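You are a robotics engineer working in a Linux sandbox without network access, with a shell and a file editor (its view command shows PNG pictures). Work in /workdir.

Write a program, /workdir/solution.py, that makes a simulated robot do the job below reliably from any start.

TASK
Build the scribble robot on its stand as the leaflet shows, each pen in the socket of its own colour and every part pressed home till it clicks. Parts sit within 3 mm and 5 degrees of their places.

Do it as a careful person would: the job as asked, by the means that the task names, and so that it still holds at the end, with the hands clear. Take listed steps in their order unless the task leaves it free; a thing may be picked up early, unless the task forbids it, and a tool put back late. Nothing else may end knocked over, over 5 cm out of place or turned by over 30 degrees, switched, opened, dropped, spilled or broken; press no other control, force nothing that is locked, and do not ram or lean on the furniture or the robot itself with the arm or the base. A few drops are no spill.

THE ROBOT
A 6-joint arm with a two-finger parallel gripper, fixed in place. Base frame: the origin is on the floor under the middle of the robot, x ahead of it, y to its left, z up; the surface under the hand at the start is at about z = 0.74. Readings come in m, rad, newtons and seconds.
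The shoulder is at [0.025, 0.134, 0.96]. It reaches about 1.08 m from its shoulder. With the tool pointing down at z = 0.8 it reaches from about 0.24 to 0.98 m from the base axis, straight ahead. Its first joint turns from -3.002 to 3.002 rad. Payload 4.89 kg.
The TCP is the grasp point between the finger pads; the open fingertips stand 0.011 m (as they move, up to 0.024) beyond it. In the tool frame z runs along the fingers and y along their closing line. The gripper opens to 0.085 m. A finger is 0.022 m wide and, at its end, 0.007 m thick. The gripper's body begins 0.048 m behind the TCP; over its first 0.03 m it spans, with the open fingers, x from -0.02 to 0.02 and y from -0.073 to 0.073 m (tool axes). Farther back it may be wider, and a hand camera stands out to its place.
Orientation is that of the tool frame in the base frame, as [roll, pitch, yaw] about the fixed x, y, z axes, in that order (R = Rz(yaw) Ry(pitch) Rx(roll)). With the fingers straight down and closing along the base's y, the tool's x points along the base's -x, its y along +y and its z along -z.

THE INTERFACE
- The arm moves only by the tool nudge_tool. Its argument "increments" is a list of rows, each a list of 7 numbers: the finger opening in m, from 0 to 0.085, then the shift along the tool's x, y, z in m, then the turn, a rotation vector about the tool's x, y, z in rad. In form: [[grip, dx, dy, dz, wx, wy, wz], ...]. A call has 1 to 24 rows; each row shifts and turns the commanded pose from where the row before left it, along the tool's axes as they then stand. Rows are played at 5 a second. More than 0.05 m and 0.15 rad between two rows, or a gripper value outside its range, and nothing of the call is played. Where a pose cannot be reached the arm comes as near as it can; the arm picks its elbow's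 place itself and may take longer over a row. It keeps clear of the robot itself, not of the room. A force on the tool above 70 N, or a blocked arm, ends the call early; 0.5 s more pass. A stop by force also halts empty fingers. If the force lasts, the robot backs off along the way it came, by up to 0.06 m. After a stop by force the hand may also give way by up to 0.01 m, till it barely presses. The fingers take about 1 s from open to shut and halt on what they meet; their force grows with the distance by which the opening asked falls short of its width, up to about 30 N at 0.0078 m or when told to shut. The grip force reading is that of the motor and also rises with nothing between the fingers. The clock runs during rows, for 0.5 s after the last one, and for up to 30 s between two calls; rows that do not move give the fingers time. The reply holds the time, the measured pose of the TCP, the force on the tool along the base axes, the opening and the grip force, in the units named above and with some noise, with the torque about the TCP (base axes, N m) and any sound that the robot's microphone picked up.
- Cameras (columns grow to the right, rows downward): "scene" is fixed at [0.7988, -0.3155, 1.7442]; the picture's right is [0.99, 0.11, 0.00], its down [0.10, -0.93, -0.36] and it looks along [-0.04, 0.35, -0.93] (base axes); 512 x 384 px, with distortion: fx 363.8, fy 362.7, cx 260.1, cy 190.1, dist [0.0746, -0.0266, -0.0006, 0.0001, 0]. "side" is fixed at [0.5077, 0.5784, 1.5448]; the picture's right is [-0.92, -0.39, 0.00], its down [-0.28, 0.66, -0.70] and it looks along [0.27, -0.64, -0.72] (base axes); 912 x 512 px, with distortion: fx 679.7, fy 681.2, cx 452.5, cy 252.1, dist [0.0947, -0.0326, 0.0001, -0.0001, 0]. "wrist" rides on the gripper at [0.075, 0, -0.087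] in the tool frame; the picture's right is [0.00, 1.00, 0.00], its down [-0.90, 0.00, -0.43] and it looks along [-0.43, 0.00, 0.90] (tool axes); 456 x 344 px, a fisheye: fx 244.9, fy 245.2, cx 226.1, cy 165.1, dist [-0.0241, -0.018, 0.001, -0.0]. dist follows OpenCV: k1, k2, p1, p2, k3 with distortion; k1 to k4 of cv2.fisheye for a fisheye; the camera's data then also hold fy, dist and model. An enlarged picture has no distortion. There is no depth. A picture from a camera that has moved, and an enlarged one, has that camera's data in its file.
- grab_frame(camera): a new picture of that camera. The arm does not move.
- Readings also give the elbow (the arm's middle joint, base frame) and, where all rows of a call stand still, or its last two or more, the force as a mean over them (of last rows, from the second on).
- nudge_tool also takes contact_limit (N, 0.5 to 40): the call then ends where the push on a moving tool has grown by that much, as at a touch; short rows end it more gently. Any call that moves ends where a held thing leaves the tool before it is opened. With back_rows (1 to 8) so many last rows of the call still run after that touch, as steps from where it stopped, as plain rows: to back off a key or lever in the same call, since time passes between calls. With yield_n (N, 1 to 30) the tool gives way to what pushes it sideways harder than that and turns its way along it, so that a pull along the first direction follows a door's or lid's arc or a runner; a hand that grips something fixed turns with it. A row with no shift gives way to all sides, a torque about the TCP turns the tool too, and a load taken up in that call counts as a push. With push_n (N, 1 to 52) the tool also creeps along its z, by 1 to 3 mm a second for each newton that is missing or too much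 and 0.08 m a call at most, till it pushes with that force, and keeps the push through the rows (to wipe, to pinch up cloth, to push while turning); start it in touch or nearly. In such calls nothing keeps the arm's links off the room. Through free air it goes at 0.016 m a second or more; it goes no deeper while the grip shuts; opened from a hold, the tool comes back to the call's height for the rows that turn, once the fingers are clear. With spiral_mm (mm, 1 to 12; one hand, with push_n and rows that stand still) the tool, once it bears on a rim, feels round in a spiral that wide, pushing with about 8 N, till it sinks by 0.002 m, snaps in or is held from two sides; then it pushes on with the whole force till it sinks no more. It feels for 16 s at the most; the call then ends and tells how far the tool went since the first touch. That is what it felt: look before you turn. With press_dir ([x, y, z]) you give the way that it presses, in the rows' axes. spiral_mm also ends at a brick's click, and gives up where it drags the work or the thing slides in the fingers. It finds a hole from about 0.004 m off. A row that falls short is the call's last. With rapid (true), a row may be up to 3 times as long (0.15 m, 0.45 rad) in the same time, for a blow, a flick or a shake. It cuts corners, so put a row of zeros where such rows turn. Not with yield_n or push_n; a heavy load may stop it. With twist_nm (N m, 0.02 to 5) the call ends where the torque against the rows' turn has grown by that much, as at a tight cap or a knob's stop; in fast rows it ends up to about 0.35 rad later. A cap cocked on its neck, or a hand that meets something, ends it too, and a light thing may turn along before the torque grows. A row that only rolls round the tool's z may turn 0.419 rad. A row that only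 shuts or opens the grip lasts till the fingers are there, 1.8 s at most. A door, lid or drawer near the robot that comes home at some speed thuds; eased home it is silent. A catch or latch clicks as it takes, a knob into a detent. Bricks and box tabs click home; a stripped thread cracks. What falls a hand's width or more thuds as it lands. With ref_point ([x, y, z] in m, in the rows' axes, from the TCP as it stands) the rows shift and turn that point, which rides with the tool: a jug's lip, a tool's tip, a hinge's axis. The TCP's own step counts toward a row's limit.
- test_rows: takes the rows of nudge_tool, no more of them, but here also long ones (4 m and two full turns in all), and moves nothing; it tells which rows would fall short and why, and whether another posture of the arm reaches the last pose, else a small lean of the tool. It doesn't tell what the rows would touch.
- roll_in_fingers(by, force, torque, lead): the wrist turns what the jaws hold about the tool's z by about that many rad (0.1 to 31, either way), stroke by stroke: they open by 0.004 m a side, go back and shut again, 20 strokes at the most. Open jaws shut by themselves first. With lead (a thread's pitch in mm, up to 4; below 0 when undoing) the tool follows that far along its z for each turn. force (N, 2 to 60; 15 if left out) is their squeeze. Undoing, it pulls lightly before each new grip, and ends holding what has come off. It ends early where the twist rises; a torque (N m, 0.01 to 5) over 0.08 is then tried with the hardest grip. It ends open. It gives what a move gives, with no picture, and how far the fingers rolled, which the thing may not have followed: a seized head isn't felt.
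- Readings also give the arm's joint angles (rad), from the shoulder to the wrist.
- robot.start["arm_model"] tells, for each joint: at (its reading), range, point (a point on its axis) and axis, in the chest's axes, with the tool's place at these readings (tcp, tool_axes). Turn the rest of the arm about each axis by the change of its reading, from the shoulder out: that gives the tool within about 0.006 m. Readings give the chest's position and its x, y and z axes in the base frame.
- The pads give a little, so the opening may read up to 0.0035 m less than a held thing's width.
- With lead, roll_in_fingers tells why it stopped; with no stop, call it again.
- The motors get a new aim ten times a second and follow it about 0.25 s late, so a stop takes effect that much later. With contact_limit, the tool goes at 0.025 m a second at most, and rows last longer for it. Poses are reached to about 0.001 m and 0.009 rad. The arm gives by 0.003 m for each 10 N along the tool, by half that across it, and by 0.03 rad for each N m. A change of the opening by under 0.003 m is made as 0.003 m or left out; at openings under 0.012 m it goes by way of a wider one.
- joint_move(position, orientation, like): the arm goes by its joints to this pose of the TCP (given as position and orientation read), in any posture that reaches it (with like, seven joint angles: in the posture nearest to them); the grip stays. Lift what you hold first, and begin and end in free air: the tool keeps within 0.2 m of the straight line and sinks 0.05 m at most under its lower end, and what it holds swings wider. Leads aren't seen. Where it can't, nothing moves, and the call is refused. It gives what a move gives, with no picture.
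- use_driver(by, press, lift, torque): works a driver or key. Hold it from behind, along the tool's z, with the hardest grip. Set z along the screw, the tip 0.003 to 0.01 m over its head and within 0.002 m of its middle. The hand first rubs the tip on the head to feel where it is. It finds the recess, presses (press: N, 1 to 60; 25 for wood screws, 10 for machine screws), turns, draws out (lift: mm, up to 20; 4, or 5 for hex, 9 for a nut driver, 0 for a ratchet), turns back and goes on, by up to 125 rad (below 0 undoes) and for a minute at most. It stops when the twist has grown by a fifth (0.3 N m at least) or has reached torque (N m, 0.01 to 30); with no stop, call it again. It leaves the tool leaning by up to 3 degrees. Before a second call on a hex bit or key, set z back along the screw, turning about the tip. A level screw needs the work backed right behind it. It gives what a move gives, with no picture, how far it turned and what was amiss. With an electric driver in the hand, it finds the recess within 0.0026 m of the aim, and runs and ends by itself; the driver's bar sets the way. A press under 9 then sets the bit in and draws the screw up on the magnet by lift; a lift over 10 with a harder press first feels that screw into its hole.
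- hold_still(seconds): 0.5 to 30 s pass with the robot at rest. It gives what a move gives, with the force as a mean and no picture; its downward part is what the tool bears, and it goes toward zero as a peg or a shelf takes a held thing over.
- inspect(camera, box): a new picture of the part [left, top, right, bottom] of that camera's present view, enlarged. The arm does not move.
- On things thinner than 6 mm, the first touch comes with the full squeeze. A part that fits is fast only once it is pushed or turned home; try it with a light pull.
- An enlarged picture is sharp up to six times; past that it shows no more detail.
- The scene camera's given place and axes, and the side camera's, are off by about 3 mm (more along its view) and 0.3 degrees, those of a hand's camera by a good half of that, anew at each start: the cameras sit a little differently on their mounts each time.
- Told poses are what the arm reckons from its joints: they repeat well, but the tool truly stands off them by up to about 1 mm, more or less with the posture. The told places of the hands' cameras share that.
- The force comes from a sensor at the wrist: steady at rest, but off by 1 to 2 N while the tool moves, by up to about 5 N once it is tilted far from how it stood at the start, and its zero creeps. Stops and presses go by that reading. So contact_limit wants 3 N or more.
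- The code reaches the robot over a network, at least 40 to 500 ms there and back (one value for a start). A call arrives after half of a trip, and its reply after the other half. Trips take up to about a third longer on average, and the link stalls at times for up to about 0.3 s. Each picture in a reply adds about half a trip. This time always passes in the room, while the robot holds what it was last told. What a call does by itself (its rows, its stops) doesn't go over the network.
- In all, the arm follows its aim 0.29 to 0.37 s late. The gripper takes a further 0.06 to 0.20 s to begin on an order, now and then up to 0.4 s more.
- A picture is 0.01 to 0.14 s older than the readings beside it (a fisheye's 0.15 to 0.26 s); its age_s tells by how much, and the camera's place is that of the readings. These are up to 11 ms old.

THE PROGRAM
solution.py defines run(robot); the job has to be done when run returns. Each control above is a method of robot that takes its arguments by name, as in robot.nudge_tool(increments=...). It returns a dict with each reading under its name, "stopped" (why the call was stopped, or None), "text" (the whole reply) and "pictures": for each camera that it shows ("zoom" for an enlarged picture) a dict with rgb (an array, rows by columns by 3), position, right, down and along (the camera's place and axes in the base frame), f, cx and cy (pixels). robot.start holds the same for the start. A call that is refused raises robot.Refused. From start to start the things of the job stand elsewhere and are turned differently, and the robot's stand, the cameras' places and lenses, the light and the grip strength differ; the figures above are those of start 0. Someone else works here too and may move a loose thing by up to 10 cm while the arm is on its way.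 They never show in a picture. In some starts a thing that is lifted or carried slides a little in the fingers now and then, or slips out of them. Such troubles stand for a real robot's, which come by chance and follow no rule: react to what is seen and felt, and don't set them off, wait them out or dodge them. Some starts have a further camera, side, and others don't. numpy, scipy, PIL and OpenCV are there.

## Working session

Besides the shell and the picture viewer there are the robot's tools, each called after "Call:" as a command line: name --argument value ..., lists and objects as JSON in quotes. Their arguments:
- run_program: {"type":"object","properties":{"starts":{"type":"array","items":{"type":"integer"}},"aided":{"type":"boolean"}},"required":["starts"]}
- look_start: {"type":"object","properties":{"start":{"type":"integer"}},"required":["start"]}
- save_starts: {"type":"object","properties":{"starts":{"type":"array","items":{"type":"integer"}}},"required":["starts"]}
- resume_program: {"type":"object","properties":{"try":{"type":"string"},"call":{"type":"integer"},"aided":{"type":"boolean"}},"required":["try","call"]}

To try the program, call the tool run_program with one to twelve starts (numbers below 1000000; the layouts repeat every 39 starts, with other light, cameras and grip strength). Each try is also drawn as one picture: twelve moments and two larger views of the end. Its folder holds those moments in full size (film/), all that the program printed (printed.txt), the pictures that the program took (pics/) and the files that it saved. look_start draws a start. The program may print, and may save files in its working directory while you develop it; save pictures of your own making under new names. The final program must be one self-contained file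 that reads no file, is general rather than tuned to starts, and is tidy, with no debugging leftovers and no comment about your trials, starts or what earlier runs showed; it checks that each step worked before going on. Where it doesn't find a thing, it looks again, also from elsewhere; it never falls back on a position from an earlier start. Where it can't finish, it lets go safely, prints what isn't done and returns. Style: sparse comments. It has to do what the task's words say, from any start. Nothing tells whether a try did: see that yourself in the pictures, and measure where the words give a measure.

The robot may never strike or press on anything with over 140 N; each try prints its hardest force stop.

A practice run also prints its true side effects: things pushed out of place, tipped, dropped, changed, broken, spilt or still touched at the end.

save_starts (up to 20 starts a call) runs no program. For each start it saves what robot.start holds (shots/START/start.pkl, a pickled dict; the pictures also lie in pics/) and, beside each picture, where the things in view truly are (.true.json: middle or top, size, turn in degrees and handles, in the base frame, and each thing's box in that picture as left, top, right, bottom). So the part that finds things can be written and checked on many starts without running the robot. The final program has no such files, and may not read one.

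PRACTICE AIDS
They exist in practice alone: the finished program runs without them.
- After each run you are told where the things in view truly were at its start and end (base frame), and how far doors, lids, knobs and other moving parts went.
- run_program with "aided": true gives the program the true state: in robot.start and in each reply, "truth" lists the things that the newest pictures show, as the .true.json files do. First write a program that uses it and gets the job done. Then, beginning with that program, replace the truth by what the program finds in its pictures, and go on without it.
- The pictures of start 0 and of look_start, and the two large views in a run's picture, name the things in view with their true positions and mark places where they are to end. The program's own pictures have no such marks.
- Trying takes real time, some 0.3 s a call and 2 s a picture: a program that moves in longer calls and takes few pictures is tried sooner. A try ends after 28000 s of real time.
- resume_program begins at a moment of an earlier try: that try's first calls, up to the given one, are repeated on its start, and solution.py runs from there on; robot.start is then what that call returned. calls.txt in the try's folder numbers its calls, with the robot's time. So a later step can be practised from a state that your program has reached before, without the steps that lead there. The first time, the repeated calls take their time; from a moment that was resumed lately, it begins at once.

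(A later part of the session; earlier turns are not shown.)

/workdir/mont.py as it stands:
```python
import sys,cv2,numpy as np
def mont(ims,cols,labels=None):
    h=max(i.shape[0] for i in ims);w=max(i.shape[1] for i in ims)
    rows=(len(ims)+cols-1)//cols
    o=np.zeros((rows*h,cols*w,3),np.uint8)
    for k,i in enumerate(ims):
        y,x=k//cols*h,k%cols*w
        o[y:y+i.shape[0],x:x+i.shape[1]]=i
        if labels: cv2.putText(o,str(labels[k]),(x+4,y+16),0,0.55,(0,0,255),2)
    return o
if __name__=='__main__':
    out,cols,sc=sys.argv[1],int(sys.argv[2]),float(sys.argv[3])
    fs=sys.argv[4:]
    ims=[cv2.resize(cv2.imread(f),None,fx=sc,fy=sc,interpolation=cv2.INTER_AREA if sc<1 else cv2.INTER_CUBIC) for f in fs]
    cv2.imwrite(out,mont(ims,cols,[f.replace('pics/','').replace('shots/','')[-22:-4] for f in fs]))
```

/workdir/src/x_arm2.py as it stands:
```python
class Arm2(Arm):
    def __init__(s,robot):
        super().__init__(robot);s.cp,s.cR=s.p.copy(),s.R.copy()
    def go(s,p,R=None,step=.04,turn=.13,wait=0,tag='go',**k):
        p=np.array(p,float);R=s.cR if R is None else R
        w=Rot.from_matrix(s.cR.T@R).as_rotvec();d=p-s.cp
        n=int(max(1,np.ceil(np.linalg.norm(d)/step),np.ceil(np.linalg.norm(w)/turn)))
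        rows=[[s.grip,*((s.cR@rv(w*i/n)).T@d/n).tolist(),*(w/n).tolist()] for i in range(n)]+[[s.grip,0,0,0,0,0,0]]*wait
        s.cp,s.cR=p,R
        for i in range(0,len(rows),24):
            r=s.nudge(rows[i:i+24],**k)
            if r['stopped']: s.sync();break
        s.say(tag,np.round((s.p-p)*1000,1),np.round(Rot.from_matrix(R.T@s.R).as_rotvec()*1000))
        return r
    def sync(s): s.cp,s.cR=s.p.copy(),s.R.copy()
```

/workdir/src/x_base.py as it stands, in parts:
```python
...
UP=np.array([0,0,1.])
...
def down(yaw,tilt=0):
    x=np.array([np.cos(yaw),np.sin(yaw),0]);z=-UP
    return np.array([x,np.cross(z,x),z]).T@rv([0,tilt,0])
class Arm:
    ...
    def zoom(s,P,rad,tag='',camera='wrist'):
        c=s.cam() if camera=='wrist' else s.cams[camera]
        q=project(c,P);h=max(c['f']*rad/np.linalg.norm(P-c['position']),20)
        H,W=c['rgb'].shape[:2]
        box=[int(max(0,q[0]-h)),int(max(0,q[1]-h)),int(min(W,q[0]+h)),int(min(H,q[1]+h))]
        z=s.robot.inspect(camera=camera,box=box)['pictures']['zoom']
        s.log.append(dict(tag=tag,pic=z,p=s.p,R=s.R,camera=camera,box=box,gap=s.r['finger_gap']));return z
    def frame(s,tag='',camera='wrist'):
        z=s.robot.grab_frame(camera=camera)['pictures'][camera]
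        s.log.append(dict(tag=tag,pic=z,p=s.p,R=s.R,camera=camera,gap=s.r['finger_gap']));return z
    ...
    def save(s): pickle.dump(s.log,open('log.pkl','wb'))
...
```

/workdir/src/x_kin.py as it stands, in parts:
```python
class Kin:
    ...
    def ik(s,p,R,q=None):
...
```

View /workdir/v/a.png

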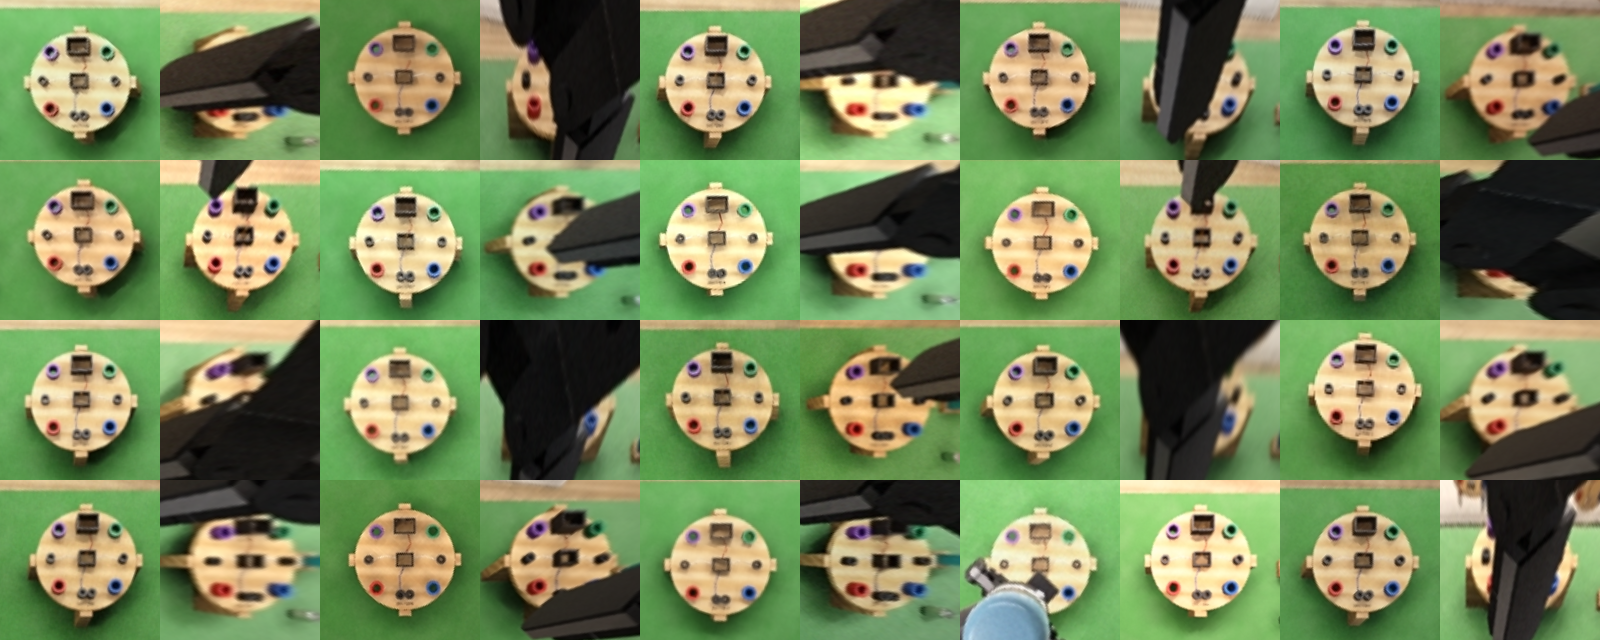

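```bash
cd /workdir && cat > src/e8.py <<'E'
def run(robot):
    a=Arm2(robot);K=Kin(robot.start)
    a.say=lambda *x:None
    T0=robot.start['truth']
    m=[x for x in T0 if x['name']=='shaker motor'][0]
    o=np.array(m['centre'])-.16*U+.09*V;o[2]=0
    B=lambda u,v,z:o+(u*U+v*V+z*UP)/1000
    a.go(B(0,-25,1050),down(np.pi*1.25),wait=2);a.frame('A')
    for box in ([40,30,250,260],[205,30,415,260]):
        z=robot.inspect(camera='wrist',box=box)['pictures']['zoom'];a.log.append(dict(tag='half',pic=z,p=a.p,R=a.R))
    a.zoom(B(0,0,824),.09,'deck')
    a.go(B(-10,-30,930),down(np.pi*1.25),wait=2);a.zoom(B(0,0,824),.09,'deck')
    a.go(B(-20,0,930),down(YAW),wait=2);a.zoom(B(0,0,824),.09,'deck')
    a.go(B(-30,0,990),down(YAW,.45),wait=2);a.zoom(B(0,0,824),.09,'deck')
    a.go(B(0,0,990),down(YAW))
    a.grip=.05
    for nm,u,v,tip,zc,rad in [('motor',160,-90,15.5,17,.025),('weight',230.5,-90,11.5,16,.035),('switch',240,5,13,15,.025),('battery',165,0,26,24,.035),('lamp',-165,-70,11.5,18,.025),('pen',-245,-95,82,80,.04),('pen',-245,85,82,80,.04)]:
        g=B(u,v,765+tip)
        for tilt in np.arange(0,.7,.07):
            R=down(YAW,tilt);off=-R[:,2]*.0235+UP*.011*np.sin(tilt)*.7
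            if all(K.ik(g+off+UP*h,R) is not None for h in (0,.06)): break
        q=g+off-R[:,2]*.05
        h=max(.92,a.cp[2],q[2]);a.go([*a.cp[:2],h]);a.go([*q[:2],h],R);a.go(q,R,wait=2);a.zoom(B(u,v,765+zc),rad,nm)
    a.go(a.cp+.03*UP)
    a.log.append(dict(tag='truth',truth=a.r['truth'],o=o))
    a.save()
E
cat src/x_base.py src/x_arm2.py src/x_kin.py src/e8.py > solution.py
```

```text
(no output)
```

Call:
run_program --starts '[7,8,9,10,11,12,13,14,15,16,17,31]' --aided true

```text
start 7: the program ran to its end; ended at 50 s after 42 calls; force stops 0; side effects: none; picture: runs/012_start7/film.png
truly, at the start (base frame, m): red felt pen middle [0.665, 0.269, 0.819], turned -45.0 degrees; blue felt pen middle [0.58, 0.184, 0.819], turned -45.0 degrees; green felt pen middle [0.708, 0.311, 0.819], turned -45.0 degrees; purple felt pen middle [0.623, 0.226, 0.819], turned -45.0 degrees; shaker motor middle [0.87, -0.099, 0.782], turned -45.0 degrees; off-centre weight middle [0.926, -0.155, 0.781], turned -45.0 degrees; teal block battery middle [0.937, -0.039, 0.789], turned -45.0 degrees; plug-in switch middle [0.993, -0.088, 0.78], turned -45.0 degrees; plug-in lamp middle [0.654, 0.145, 0.783], turned -45.0 degrees; plug-in lamp middle [0.704, 0.194, 0.783], turned -45.0 degrees; round deck middle [0.82, 0.078, 0.829], turned -45.0 degrees
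truly, at the end (base frame, m): red felt pen middle [0.665, 0.269, 0.819], turned -45.0 degrees; blue felt pen middle [0.58, 0.184, 0.819], turned -45.0 degrees; green felt pen middle [0.708, 0.311, 0.819], turned -45.0 degrees; purple felt pen middle [0.623, 0.226, 0.819], turned -45.0 degrees; shaker motor middle [0.87, -0.099, 0.782], turned -45.0 degrees; off-centre weight middle [0.926, -0.155, 0.781], turned -45.0 degrees; teal block battery middle [0.937, -0.039, 0.789], turned -45.0 degrees; plug-in switch middle [0.993, -0.088, 0.78], turned -45.0 degrees; plug-in lamp middle [0.654, 0.145, 0.783], turned -45.0 degrees; plug-in lamp middle [0.704, 0.194, 0.783], turned -45.0 degrees; scribble robot leaflet middle [0.965, 0.362, 0.873], turned -30.0 degrees; round deck middle [0.82, 0.078, 0.829], turned -45.0 degrees; scribble robot board middle [0.813, 0.071, 0.782], turned -45.0 degrees

start 8: the program ran to its end; ended at 60 s after 42 calls; force stops 0; side effects: none; picture: runs/012_start8/film.png
truly, at the start (base frame, m): red felt pen middle [0.63, 0.092, 0.819], turned -45.0 degrees; blue felt pen middle [0.545, 0.007, 0.819], turned -45.0 degrees; green felt pen middle [0.672, 0.134, 0.819], turned -45.0 degrees; purple felt pen middle [0.587, 0.049, 0.819], turned -45.0 degrees; shaker motor middle [0.834, -0.276, 0.782], turned -45.0 degrees; off-centre weight middle [0.89, -0.332, 0.781], turned -45.0 degrees; teal block battery middle [0.902, -0.216, 0.789], turned -45.0 degrees; plug-in switch middle [0.958, -0.265, 0.78], turned -45.0 degrees; plug-in lamp middle [0.619, -0.032, 0.783], turned -45.0 degrees; plug-in lamp middle [0.668, 0.018, 0.783], turned -45.0 degrees; round deck middle [0.785, -0.099, 0.829],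 turned -45.0 degrees
truly, at the end (base frame, m): red felt pen middle [0.63, 0.092, 0.819], turned -45.0 degrees; blue felt pen middle [0.545, 0.007, 0.819], turned -45.0 degrees; green felt pen middle [0.672, 0.134, 0.819], turned -45.0 degrees; purple felt pen middle [0.587, 0.049, 0.819], turned -45.0 degrees; shaker motor middle [0.834, -0.276, 0.782], turned -45.0 degrees; off-centre weight middle [0.89, -0.332, 0.781], turned -45.0 degrees; teal block battery middle [0.902, -0.216, 0.789], turned -45.0 degrees; plug-in switch middle [0.958, -0.265, 0.78], turned -45.0 degrees; plug-in lamp middle [0.619, -0.032, 0.783], turned -45.0 degrees; plug-in lamp middle [0.668, 0.018, 0.783], turned -45.0 degrees; round deck middle [0.785, -0.099, 0.829], turned -45.0 degrees; scribble robot board middle [0.778, -0.106, 0.782], turned -45.0 degrees; scribble robot leaflet middle [1.047, 0.008, 0.873], turned -47.0 degrees

start 9: the program ran to its end; ended at 46 s after 42 calls; force stops 0; side effects: none; picture: runs/012_start9/film.png
truly, at the start (base frame, m): red felt pen middle [0.594, 0.269, 0.819], turned -45.0 degrees; blue felt pen middle [0.51, 0.184, 0.819], turned -45.0 degrees; green felt pen middle [0.637, 0.311, 0.819], turned -45.0 degrees; purple felt pen middle [0.552, 0.226, 0.819], turned -45.0 degrees; shaker motor middle [0.799, -0.099, 0.782], turned -45.0 degrees; off-centre weight middle [0.855, -0.155, 0.781], turned -45.0 degrees; teal block battery middle [0.866, -0.039, 0.789], turned -45.0 degrees; plug-in switch middle [0.923, -0.088, 0.78], turned -45.0 degrees; plug-in lamp middle [0.583, 0.145, 0.783], turned -45.0 degrees; plug-in lamp middle [0.633, 0.194, 0.783], turned -45.0 degrees; round deck middle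 [0.75, 0.078, 0.829], turned -45.0 degrees
truly, at the end (base frame, m): red felt pen middle [0.594, 0.269, 0.819], turned -45.0 degrees; blue felt pen middle [0.51, 0.184, 0.819], turned -45.0 degrees; green felt pen middle [0.637, 0.311, 0.819], turned -45.0 degrees; purple felt pen middle [0.552, 0.226, 0.819], turned -45.0 degrees; shaker motor middle [0.799, -0.099, 0.782], turned -45.0 degrees; off-centre weight middle [0.855, -0.155, 0.781], turned -45.0 degrees; teal block battery middle [0.866, -0.039, 0.789], turned -45.0 degrees; plug-in switch middle [0.923, -0.088, 0.78], turned -45.0 degrees; plug-in lamp middle [0.583, 0.145, 0.783], turned -45.0 degrees; plug-in lamp middle [0.633, 0.194, 0.783], turned -45.0 degrees; round deck middle [0.75, 0.078, 0.829], turned -45.0 degrees; scribble robot board middle [0.742, 0.071, 0.782], turned -45.0 degrees; scribble robot leaflet middle [0.958, 0.296, 0.873], turned -31.0 degrees

start 10: the program ran to its end; ended at 44 s after 42 calls; force stops 0; side effects: none; picture: runs/012_start10/film.png
truly, at the start (base frame, m): red felt pen middle [0.594, 0.198, 0.819], turned -45.0 degrees; blue felt pen middle [0.51, 0.113, 0.819], turned -45.0 degrees; green felt pen middle [0.637, 0.24, 0.819], turned -45.0 degrees; purple felt pen middle [0.552, 0.155, 0.819], turned -45.0 degrees; shaker motor middle [0.799, -0.17, 0.782], turned -45.0 degrees; off-centre weight middle [0.855, -0.226, 0.781], turned -45.0 degrees; teal block battery middle [0.866, -0.11, 0.789], turned -45.0 degrees; plug-in switch middle [0.923, -0.159, 0.78], turned -45.0 degrees; plug-in lamp middle [0.583, 0.074, 0.783], turned -45.0 degrees; plug-in lamp middle [0.633, 0.124, 0.783], turned -45.0 degrees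; round deck middle [0.75, 0.007, 0.829], turned -45.0 degrees
truly, at the end (base frame, m): red felt pen middle [0.594, 0.198, 0.819], turned -45.0 degrees; blue felt pen middle [0.51, 0.113, 0.819], turned -45.0 degrees; green felt pen middle [0.637, 0.24, 0.819], turned -45.0 degrees; purple felt pen middle [0.552, 0.155, 0.819], turned -45.0 degrees; shaker motor middle [0.799, -0.17, 0.782], turned -45.0 degrees; off-centre weight middle [0.855, -0.226, 0.781], turned -45.0 degrees; teal block battery middle [0.866, -0.11, 0.789], turned -45.0 degrees; plug-in switch middle [0.923, -0.159, 0.78], turned -45.0 degrees; plug-in lamp middle [0.583, 0.074, 0.783], turned -45.0 degrees; plug-in lamp middle [0.633, 0.124, 0.783], turned -45.0 degrees; round deck middle [0.75, 0.007, 0.829], turned -45.0 degrees; scribble robot leaflet middle [0.931, 0.266, 0.873], turned -49.0 degrees; scribble robot board middle [0.742, 0.0, 0.782], turned -45.0 degrees

start 11: the program ran to its end; ended at 49 s after 42 calls; force stops 0; side effects: none; picture: runs/012_start11/film.png
truly, at the start (base frame, m): red felt pen middle [0.63, 0.163, 0.819], turned -45.0 degrees; blue felt pen middle [0.545, 0.078, 0.819], turned -45.0 degrees; green felt pen middle [0.672, 0.205, 0.819], turned -45.0 degrees; purple felt pen middle [0.587, 0.12, 0.819], turned -45.0 degrees; shaker motor middle [0.834, -0.205, 0.782], turned -45.0 degrees; off-centre weight middle [0.89, -0.261, 0.781], turned -45.0 degrees; teal block battery middle [0.902, -0.145, 0.789], turned -45.0 degrees; plug-in switch middle [0.958, -0.194, 0.78], turned -45.0 degrees; plug-in lamp middle [0.619, 0.039, 0.783], turned -45.0 degrees; plug-in lamp middle [0.668, 0.088, 0.783], turned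 -45.0 degrees
truly, at the end (base frame, m): red felt pen middle [0.63, 0.163, 0.819], turned -45.0 degrees; blue felt pen middle [0.545, 0.078, 0.819], turned -45.0 degrees; green felt pen middle [0.672, 0.205, 0.819], turned -45.0 degrees; purple felt pen middle [0.587, 0.12, 0.819], turned -45.0 degrees; shaker motor middle [0.834, -0.205, 0.782], turned -45.0 degrees; off-centre weight middle [0.89, -0.261, 0.781], turned -45.0 degrees; teal block battery middle [0.902, -0.145, 0.789], turned -45.0 degrees; plug-in switch middle [0.958, -0.194, 0.78], turned -45.0 degrees; plug-in lamp middle [0.619, 0.039, 0.783], turned -45.0 degrees; plug-in lamp middle [0.668, 0.088, 0.783], turned -45.0 degrees; round deck middle [0.785, -0.028, 0.829], turned -45.0 degrees; scribble robot board middle [0.778, -0.035, 0.782], turned -45.0 degrees; scribble robot leaflet middle [1.055, 0.127, 0.873], turned -32.0 degrees

start 12: the program ran to its end; ended at 43 s after 42 calls; force stops 0; side effects: none; picture: runs/012_start12/film.png
truly, at the start (base frame, m): red felt pen middle [0.63, 0.092, 0.819], turned -45.0 degrees; blue felt pen middle [0.545, 0.007, 0.819], turned -45.0 degrees; green felt pen middle [0.672, 0.134, 0.819], turned -45.0 degrees; purple felt pen middle [0.587, 0.049, 0.819], turned -45.0 degrees; shaker motor middle [0.834, -0.276, 0.782], turned -45.0 degrees; off-centre weight middle [0.89, -0.332, 0.781], turned -45.0 degrees; teal block battery middle [0.902, -0.216, 0.789], turned -45.0 degrees; plug-in switch middle [0.958, -0.265, 0.78], turned -45.0 degrees; plug-in lamp middle [0.619, -0.032, 0.783], turned -45.0 degrees; plug-in lamp middle [0.668, 0.018, 0.783], turned -45.0 degrees
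truly, at the end (base frame, m): red felt pen middle [0.63, 0.092, 0.819], turned -45.0 degrees; blue felt pen middle [0.545, 0.007, 0.819], turned -45.0 degrees; green felt pen middle [0.672, 0.134, 0.819], turned -45.0 degrees; purple felt pen middle [0.587, 0.049, 0.819], turned -45.0 degrees; shaker motor middle [0.834, -0.276, 0.782], turned -45.0 degrees; off-centre weight middle [0.89, -0.332, 0.781], turned -45.0 degrees; teal block battery middle [0.902, -0.216, 0.789], turned -45.0 degrees; plug-in switch middle [0.958, -0.265, 0.78], turned -45.0 degrees; plug-in lamp middle [0.619, -0.032, 0.783], turned -45.0 degrees; plug-in lamp middle [0.668, 0.018, 0.783], turned -45.0 degrees; round deck middle [0.785, -0.099, 0.829], turned -45.0 degrees; scribble robot leaflet middle [0.975, 0.157, 0.873], turned -61.0 degrees; scribble robot board middle [0.778, -0.106, 0.782], turned -45.0 degrees

start 13: the program ran to its end; ended at 53 s after 42 calls; force stops 0; side effects: none; picture: runs/012_start13/film.png
truly, at the start (base frame, m): red felt pen middle [0.63, 0.092, 0.819], turned -45.0 degrees; blue felt pen middle [0.545, 0.007, 0.819], turned -45.0 degrees; green felt pen middle [0.672, 0.134, 0.819], turned -45.0 degrees; purple felt pen middle [0.587, 0.049, 0.819], turned -45.0 degrees; shaker motor middle [0.834, -0.276, 0.782], turned -45.0 degrees; off-centre weight middle [0.89, -0.332, 0.781], turned -45.0 degrees; teal block battery middle [0.902, -0.216, 0.789], turned -45.0 degrees; plug-in switch middle [0.958, -0.265, 0.78], turned -45.0 degrees; plug-in lamp middle [0.619, -0.032, 0.783], turned -45.0 degrees; plug-in lamp middle [0.668, 0.018, 0.783], turned -45.0 degrees
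truly, at the end (base frame, m): red felt pen middle [0.63, 0.092, 0.819], turned -45.0 degrees; blue felt pen middle [0.545, 0.007, 0.819], turned -45.0 degrees; green felt pen middle [0.672, 0.134, 0.819], turned -45.0 degrees; purple felt pen middle [0.587, 0.049, 0.819], turned -45.0 degrees; shaker motor middle [0.834, -0.276, 0.782], turned -45.0 degrees; off-centre weight middle [0.89, -0.332, 0.781], turned -45.0 degrees; teal block battery middle [0.902, -0.216, 0.789], turned -45.0 degrees; plug-in switch middle [0.958, -0.265, 0.78], turned -45.0 degrees; plug-in lamp middle [0.619, -0.032, 0.783], turned -45.0 degrees; plug-in lamp middle [0.668, 0.018, 0.783], turned -45.0 degrees; round deck middle [0.785, -0.099, 0.829], turned -45.0 degrees; scribble robot leaflet middle [0.97, 0.085, 0.873], turned -44.0 degrees; scribble robot board middle [0.778, -0.106, 0.782], turned -45.0 degrees

start 14: the program ran to its end; ended at 57 s after 42 calls; force stops 0; side effects: none; picture: runs/012_start14/film.png
truly, at the start (base frame, m): red felt pen middle [0.665, 0.056, 0.819], turned -45.0 degrees; blue felt pen middle [0.58, -0.028, 0.819], turned -45.0 degrees; green felt pen middle [0.708, 0.099, 0.819], turned -45.0 degrees; purple felt pen middle [0.623, 0.014, 0.819], turned -45.0 degrees; shaker motor middle [0.87, -0.311, 0.782], turned -45.0 degrees; off-centre weight middle [0.926, -0.367, 0.781], turned -45.0 degrees; teal block battery middle [0.937, -0.251, 0.789], turned -45.0 degrees; plug-in switch middle [0.993, -0.301, 0.78], turned -45.0 degrees; plug-in lamp middle [0.654, -0.067, 0.783], turned -45.0 degrees; plug-in lamp middle [0.704, -0.018, 0.783], turned -45.0 degrees
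truly, at the end (base frame, m): red felt pen middle [0.665, 0.056, 0.819], turned -45.0 degrees; blue felt pen middle [0.58, -0.028, 0.819], turned -45.0 degrees; green felt pen middle [0.708, 0.099, 0.819], turned -45.0 degrees; purple felt pen middle [0.623, 0.014, 0.819], turned -45.0 degrees; shaker motor middle [0.87, -0.311, 0.782], turned -45.0 degrees; off-centre weight middle [0.926, -0.367, 0.781], turned -45.0 degrees; teal block battery middle [0.937, -0.251, 0.789], turned -45.0 degrees; plug-in switch middle [0.993, -0.301, 0.78], turned -45.0 degrees; plug-in lamp middle [0.654, -0.067, 0.783], turned -45.0 degrees; plug-in lamp middle [0.704, -0.018, 0.783], turned -45.0 degrees; round deck middle [0.82, -0.134, 0.829], turned -45.0 degrees; scribble robot board middle [0.813, -0.141, 0.782], turned -45.0 degrees; scribble robot leaflet middle [1.065, 0.069, 0.873], turned -28.0 degrees

start 15: the program ran to its end; ended at 48 s after 42 calls; force stops 0; side effects: none; picture: runs/012_start15/film.png
truly, at the start (base frame, m): red felt pen middle [0.665, 0.198, 0.819], turned -45.0 degrees; blue felt pen middle [0.58, 0.113, 0.819], turned -45.0 degrees; green felt pen middle [0.708, 0.24, 0.819], turned -45.0 degrees; purple felt pen middle [0.623, 0.155, 0.819], turned -45.0 degrees; shaker motor middle [0.87, -0.17, 0.782], turned -45.0 degrees; off-centre weight middle [0.926, -0.226, 0.781], turned -45.0 degrees; teal block battery middle [0.937, -0.11, 0.789], turned -45.0 degrees; plug-in switch middle [0.993, -0.159, 0.78], turned -45.0 degrees; plug-in lamp middle [0.654, 0.074, 0.783], turned -45.0 degrees; plug-in lamp middle [0.704, 0.124, 0.783], turned -45.0 degrees; round deck middle [0.82, 0.007, 0.829],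 turned -45.0 degrees
truly, at the end (base frame, m): red felt pen middle [0.665, 0.198, 0.819], turned -45.0 degrees; blue felt pen middle [0.58, 0.113, 0.819], turned -45.0 degrees; green felt pen middle [0.708, 0.24, 0.819], turned -45.0 degrees; purple felt pen middle [0.623, 0.155, 0.819], turned -45.0 degrees; shaker motor middle [0.87, -0.17, 0.782], turned -45.0 degrees; off-centre weight middle [0.926, -0.226, 0.781], turned -45.0 degrees; teal block battery middle [0.937, -0.11, 0.789], turned -45.0 degrees; plug-in switch middle [0.993, -0.159, 0.78], turned -45.0 degrees; plug-in lamp middle [0.654, 0.074, 0.783], turned -45.0 degrees; plug-in lamp middle [0.704, 0.124, 0.783], turned -45.0 degrees; scribble robot leaflet middle [0.937, 0.265, 0.873], turned -50.0 degrees; round deck middle [0.82, 0.007, 0.829], turned -45.0 degrees; scribble robot board middle [0.813, 0.0, 0.782], turned -45.0 degrees

start 16: the program ran to its end; ended at 51 s after 42 calls; force stops 0; side effects: none; picture: runs/012_start16/film.png
truly, at the start (base frame, m): red felt pen middle [0.63, 0.233, 0.819], turned -45.0 degrees; blue felt pen middle [0.545, 0.148, 0.819], turned -45.0 degrees; green felt pen middle [0.672, 0.276, 0.819], turned -45.0 degrees; purple felt pen middle [0.587, 0.191, 0.819], turned -45.0 degrees; shaker motor middle [0.834, -0.134, 0.782], turned -45.0 degrees; off-centre weight middle [0.89, -0.19, 0.781], turned -45.0 degrees; teal block battery middle [0.902, -0.074, 0.789], turned -45.0 degrees; plug-in switch middle [0.958, -0.124, 0.78], turned -45.0 degrees; plug-in lamp middle [0.619, 0.11, 0.783], turned -45.0 degrees; plug-in lamp middle [0.668, 0.159, 0.783], turned -45.0 degrees; round deck middle [0.785,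 0.042, 0.829], turned -45.0 degrees; scribble robot board middle [0.778, 0.035, 0.782], turned -45.0 degrees
truly, at the end (base frame, m): red felt pen middle [0.63, 0.233, 0.819], turned -45.0 degrees; blue felt pen middle [0.545, 0.148, 0.819], turned -45.0 degrees; green felt pen middle [0.672, 0.276, 0.819], turned -45.0 degrees; purple felt pen middle [0.587, 0.191, 0.819], turned -45.0 degrees; shaker motor middle [0.834, -0.134, 0.782], turned -45.0 degrees; off-centre weight middle [0.89, -0.19, 0.781], turned -45.0 degrees; teal block battery middle [0.902, -0.074, 0.789], turned -45.0 degrees; plug-in switch middle [0.958, -0.124, 0.78], turned -45.0 degrees; plug-in lamp middle [0.619, 0.11, 0.783], turned -45.0 degrees; plug-in lamp middle [0.668, 0.159, 0.783], turned -45.0 degrees; round deck middle [0.785, 0.042, 0.829], turned -45.0 degrees; scribble robot board middle [0.778, 0.035, 0.782], turned -45.0 degrees; scribble robot leaflet middle [0.998, 0.272, 0.873], turned -54.0 degrees

start 17: the program ran to its end; ended at 61 s after 42 calls; force stops 0; side effects: none; picture: runs/012_start17/film.png
truly, at the start (base frame, m): red felt pen middle [0.63, 0.092, 0.819], turned -45.0 degrees; blue felt pen middle [0.545, 0.007, 0.819], turned -45.0 degrees; green felt pen middle [0.672, 0.134, 0.819], turned -45.0 degrees; purple felt pen middle [0.587, 0.049, 0.819], turned -45.0 degrees; shaker motor middle [0.834, -0.276, 0.782], turned -45.0 degrees; off-centre weight middle [0.89, -0.332, 0.781], turned -45.0 degrees; teal block battery middle [0.902, -0.216, 0.789], turned -45.0 degrees; plug-in switch middle [0.958, -0.265, 0.78], turned -45.0 degrees; plug-in lamp middle [0.619, -0.032, 0.783], turned -45.0 degrees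; plug-in lamp middle [0.668, 0.018, 0.783], turned -45.0 degrees
truly, at the end (base frame, m): red felt pen middle [0.63, 0.092, 0.819], turned -45.0 degrees; blue felt pen middle [0.545, 0.007, 0.819], turned -45.0 degrees; green felt pen middle [0.672, 0.134, 0.819], turned -45.0 degrees; purple felt pen middle [0.587, 0.049, 0.819], turned -45.0 degrees; shaker motor middle [0.834, -0.276, 0.782], turned -45.0 degrees; off-centre weight middle [0.89, -0.332, 0.781], turned -45.0 degrees; teal block battery middle [0.902, -0.216, 0.789], turned -45.0 degrees; plug-in switch middle [0.958, -0.265, 0.78], turned -45.0 degrees; plug-in lamp middle [0.619, -0.032, 0.783], turned -45.0 degrees; plug-in lamp middle [0.668, 0.018, 0.783], turned -45.0 degrees; round deck middle [0.785, -0.099, 0.829], turned -45.0 degrees; scribble robot leaflet middle [0.956, 0.143, 0.873], turned -35.0 degrees; scribble robot board middle [0.778, -0.106, 0.782], turned -45.0 degrees

start 31: the program ran to its end; ended at 43 s after 42 calls; force stops 0; side effects: none; picture: runs/012_start31/film.png
truly, at the start (base frame, m): red felt pen middle [0.594, 0.127, 0.819], turned -45.0 degrees; blue felt pen middle [0.51, 0.042, 0.819], turned -45.0 degrees; green felt pen middle [0.637, 0.17, 0.819], turned -45.0 degrees; purple felt pen middle [0.552, 0.085, 0.819], turned -45.0 degrees; shaker motor middle [0.799, -0.24, 0.782], turned -45.0 degrees; off-centre weight middle [0.855, -0.296, 0.781], turned -45.0 degrees; teal block battery middle [0.866, -0.18, 0.789], turned -45.0 degrees; plug-in switch middle [0.923, -0.23, 0.78], turned -45.0 degrees; plug-in lamp middle [0.583, 0.004, 0.783], turned -45.0 degrees; plug-in lamp middle [0.633, 0.053, 0.783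], turned -45.0 degrees; round deck middle [0.75, -0.064, 0.829], turned -45.0 degrees; scribble robot board middle [0.742, -0.071, 0.782], turned -45.0 degrees
truly, at the end (base frame, m): red felt pen middle [0.594, 0.127, 0.819], turned -45.0 degrees; blue felt pen middle [0.51, 0.042, 0.819], turned -45.0 degrees; green felt pen middle [0.637, 0.17, 0.819], turned -45.0 degrees; purple felt pen middle [0.552, 0.085, 0.819], turned -45.0 degrees; shaker motor middle [0.799, -0.24, 0.782], turned -45.0 degrees; off-centre weight middle [0.855, -0.296, 0.781], turned -45.0 degrees; teal block battery middle [0.866, -0.18, 0.789], turned -45.0 degrees; plug-in switch middle [0.923, -0.23, 0.78], turned -45.0 degrees; plug-in lamp middle [0.583, 0.004, 0.783], turned -45.0 degrees; plug-in lamp middle [0.633, 0.053, 0.783], turned -45.0 degrees; scribble robot leaflet middle [0.855, 0.208, 0.873], turned -43.0 degrees; round deck middle [0.75, -0.064, 0.829], turned -45.0 degrees; scribble robot board middle [0.742, -0.071, 0.782], turned -45.0 degrees
```

```bash
cd /workdir && python3 - <<'E'
import pickle,cv2,glob,numpy as np
from mont import mont
ims=[]
for n in (7,8,12,14,17,31):
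    L=pickle.load(open(f'runs/012_start{n}/log.pkl','rb'))
    ims+=[cv2.resize(l['pic']['rgb'][...,::-1],None,fx=.6,fy=.6,interpolation=cv2.INTER_AREA) for l in L[:3]+L[4:7]]
cv2.imwrite('v/a.png',mont(ims,6))
ims=[]
for n in (7,8,12,14,17,31):
    L=pickle.load(open(f'runs/012_start{n}/log.pkl','rb'))
    ims+=[cv2.resize(l['pic']['rgb'][...,::-1],None,fx=.5,fy=.5,interpolation=cv2.INTER_AREA) for l in L[7:14]]
cv2.imwrite('v/b.png',mont(ims,7))
E
```

```text
(no output)
```

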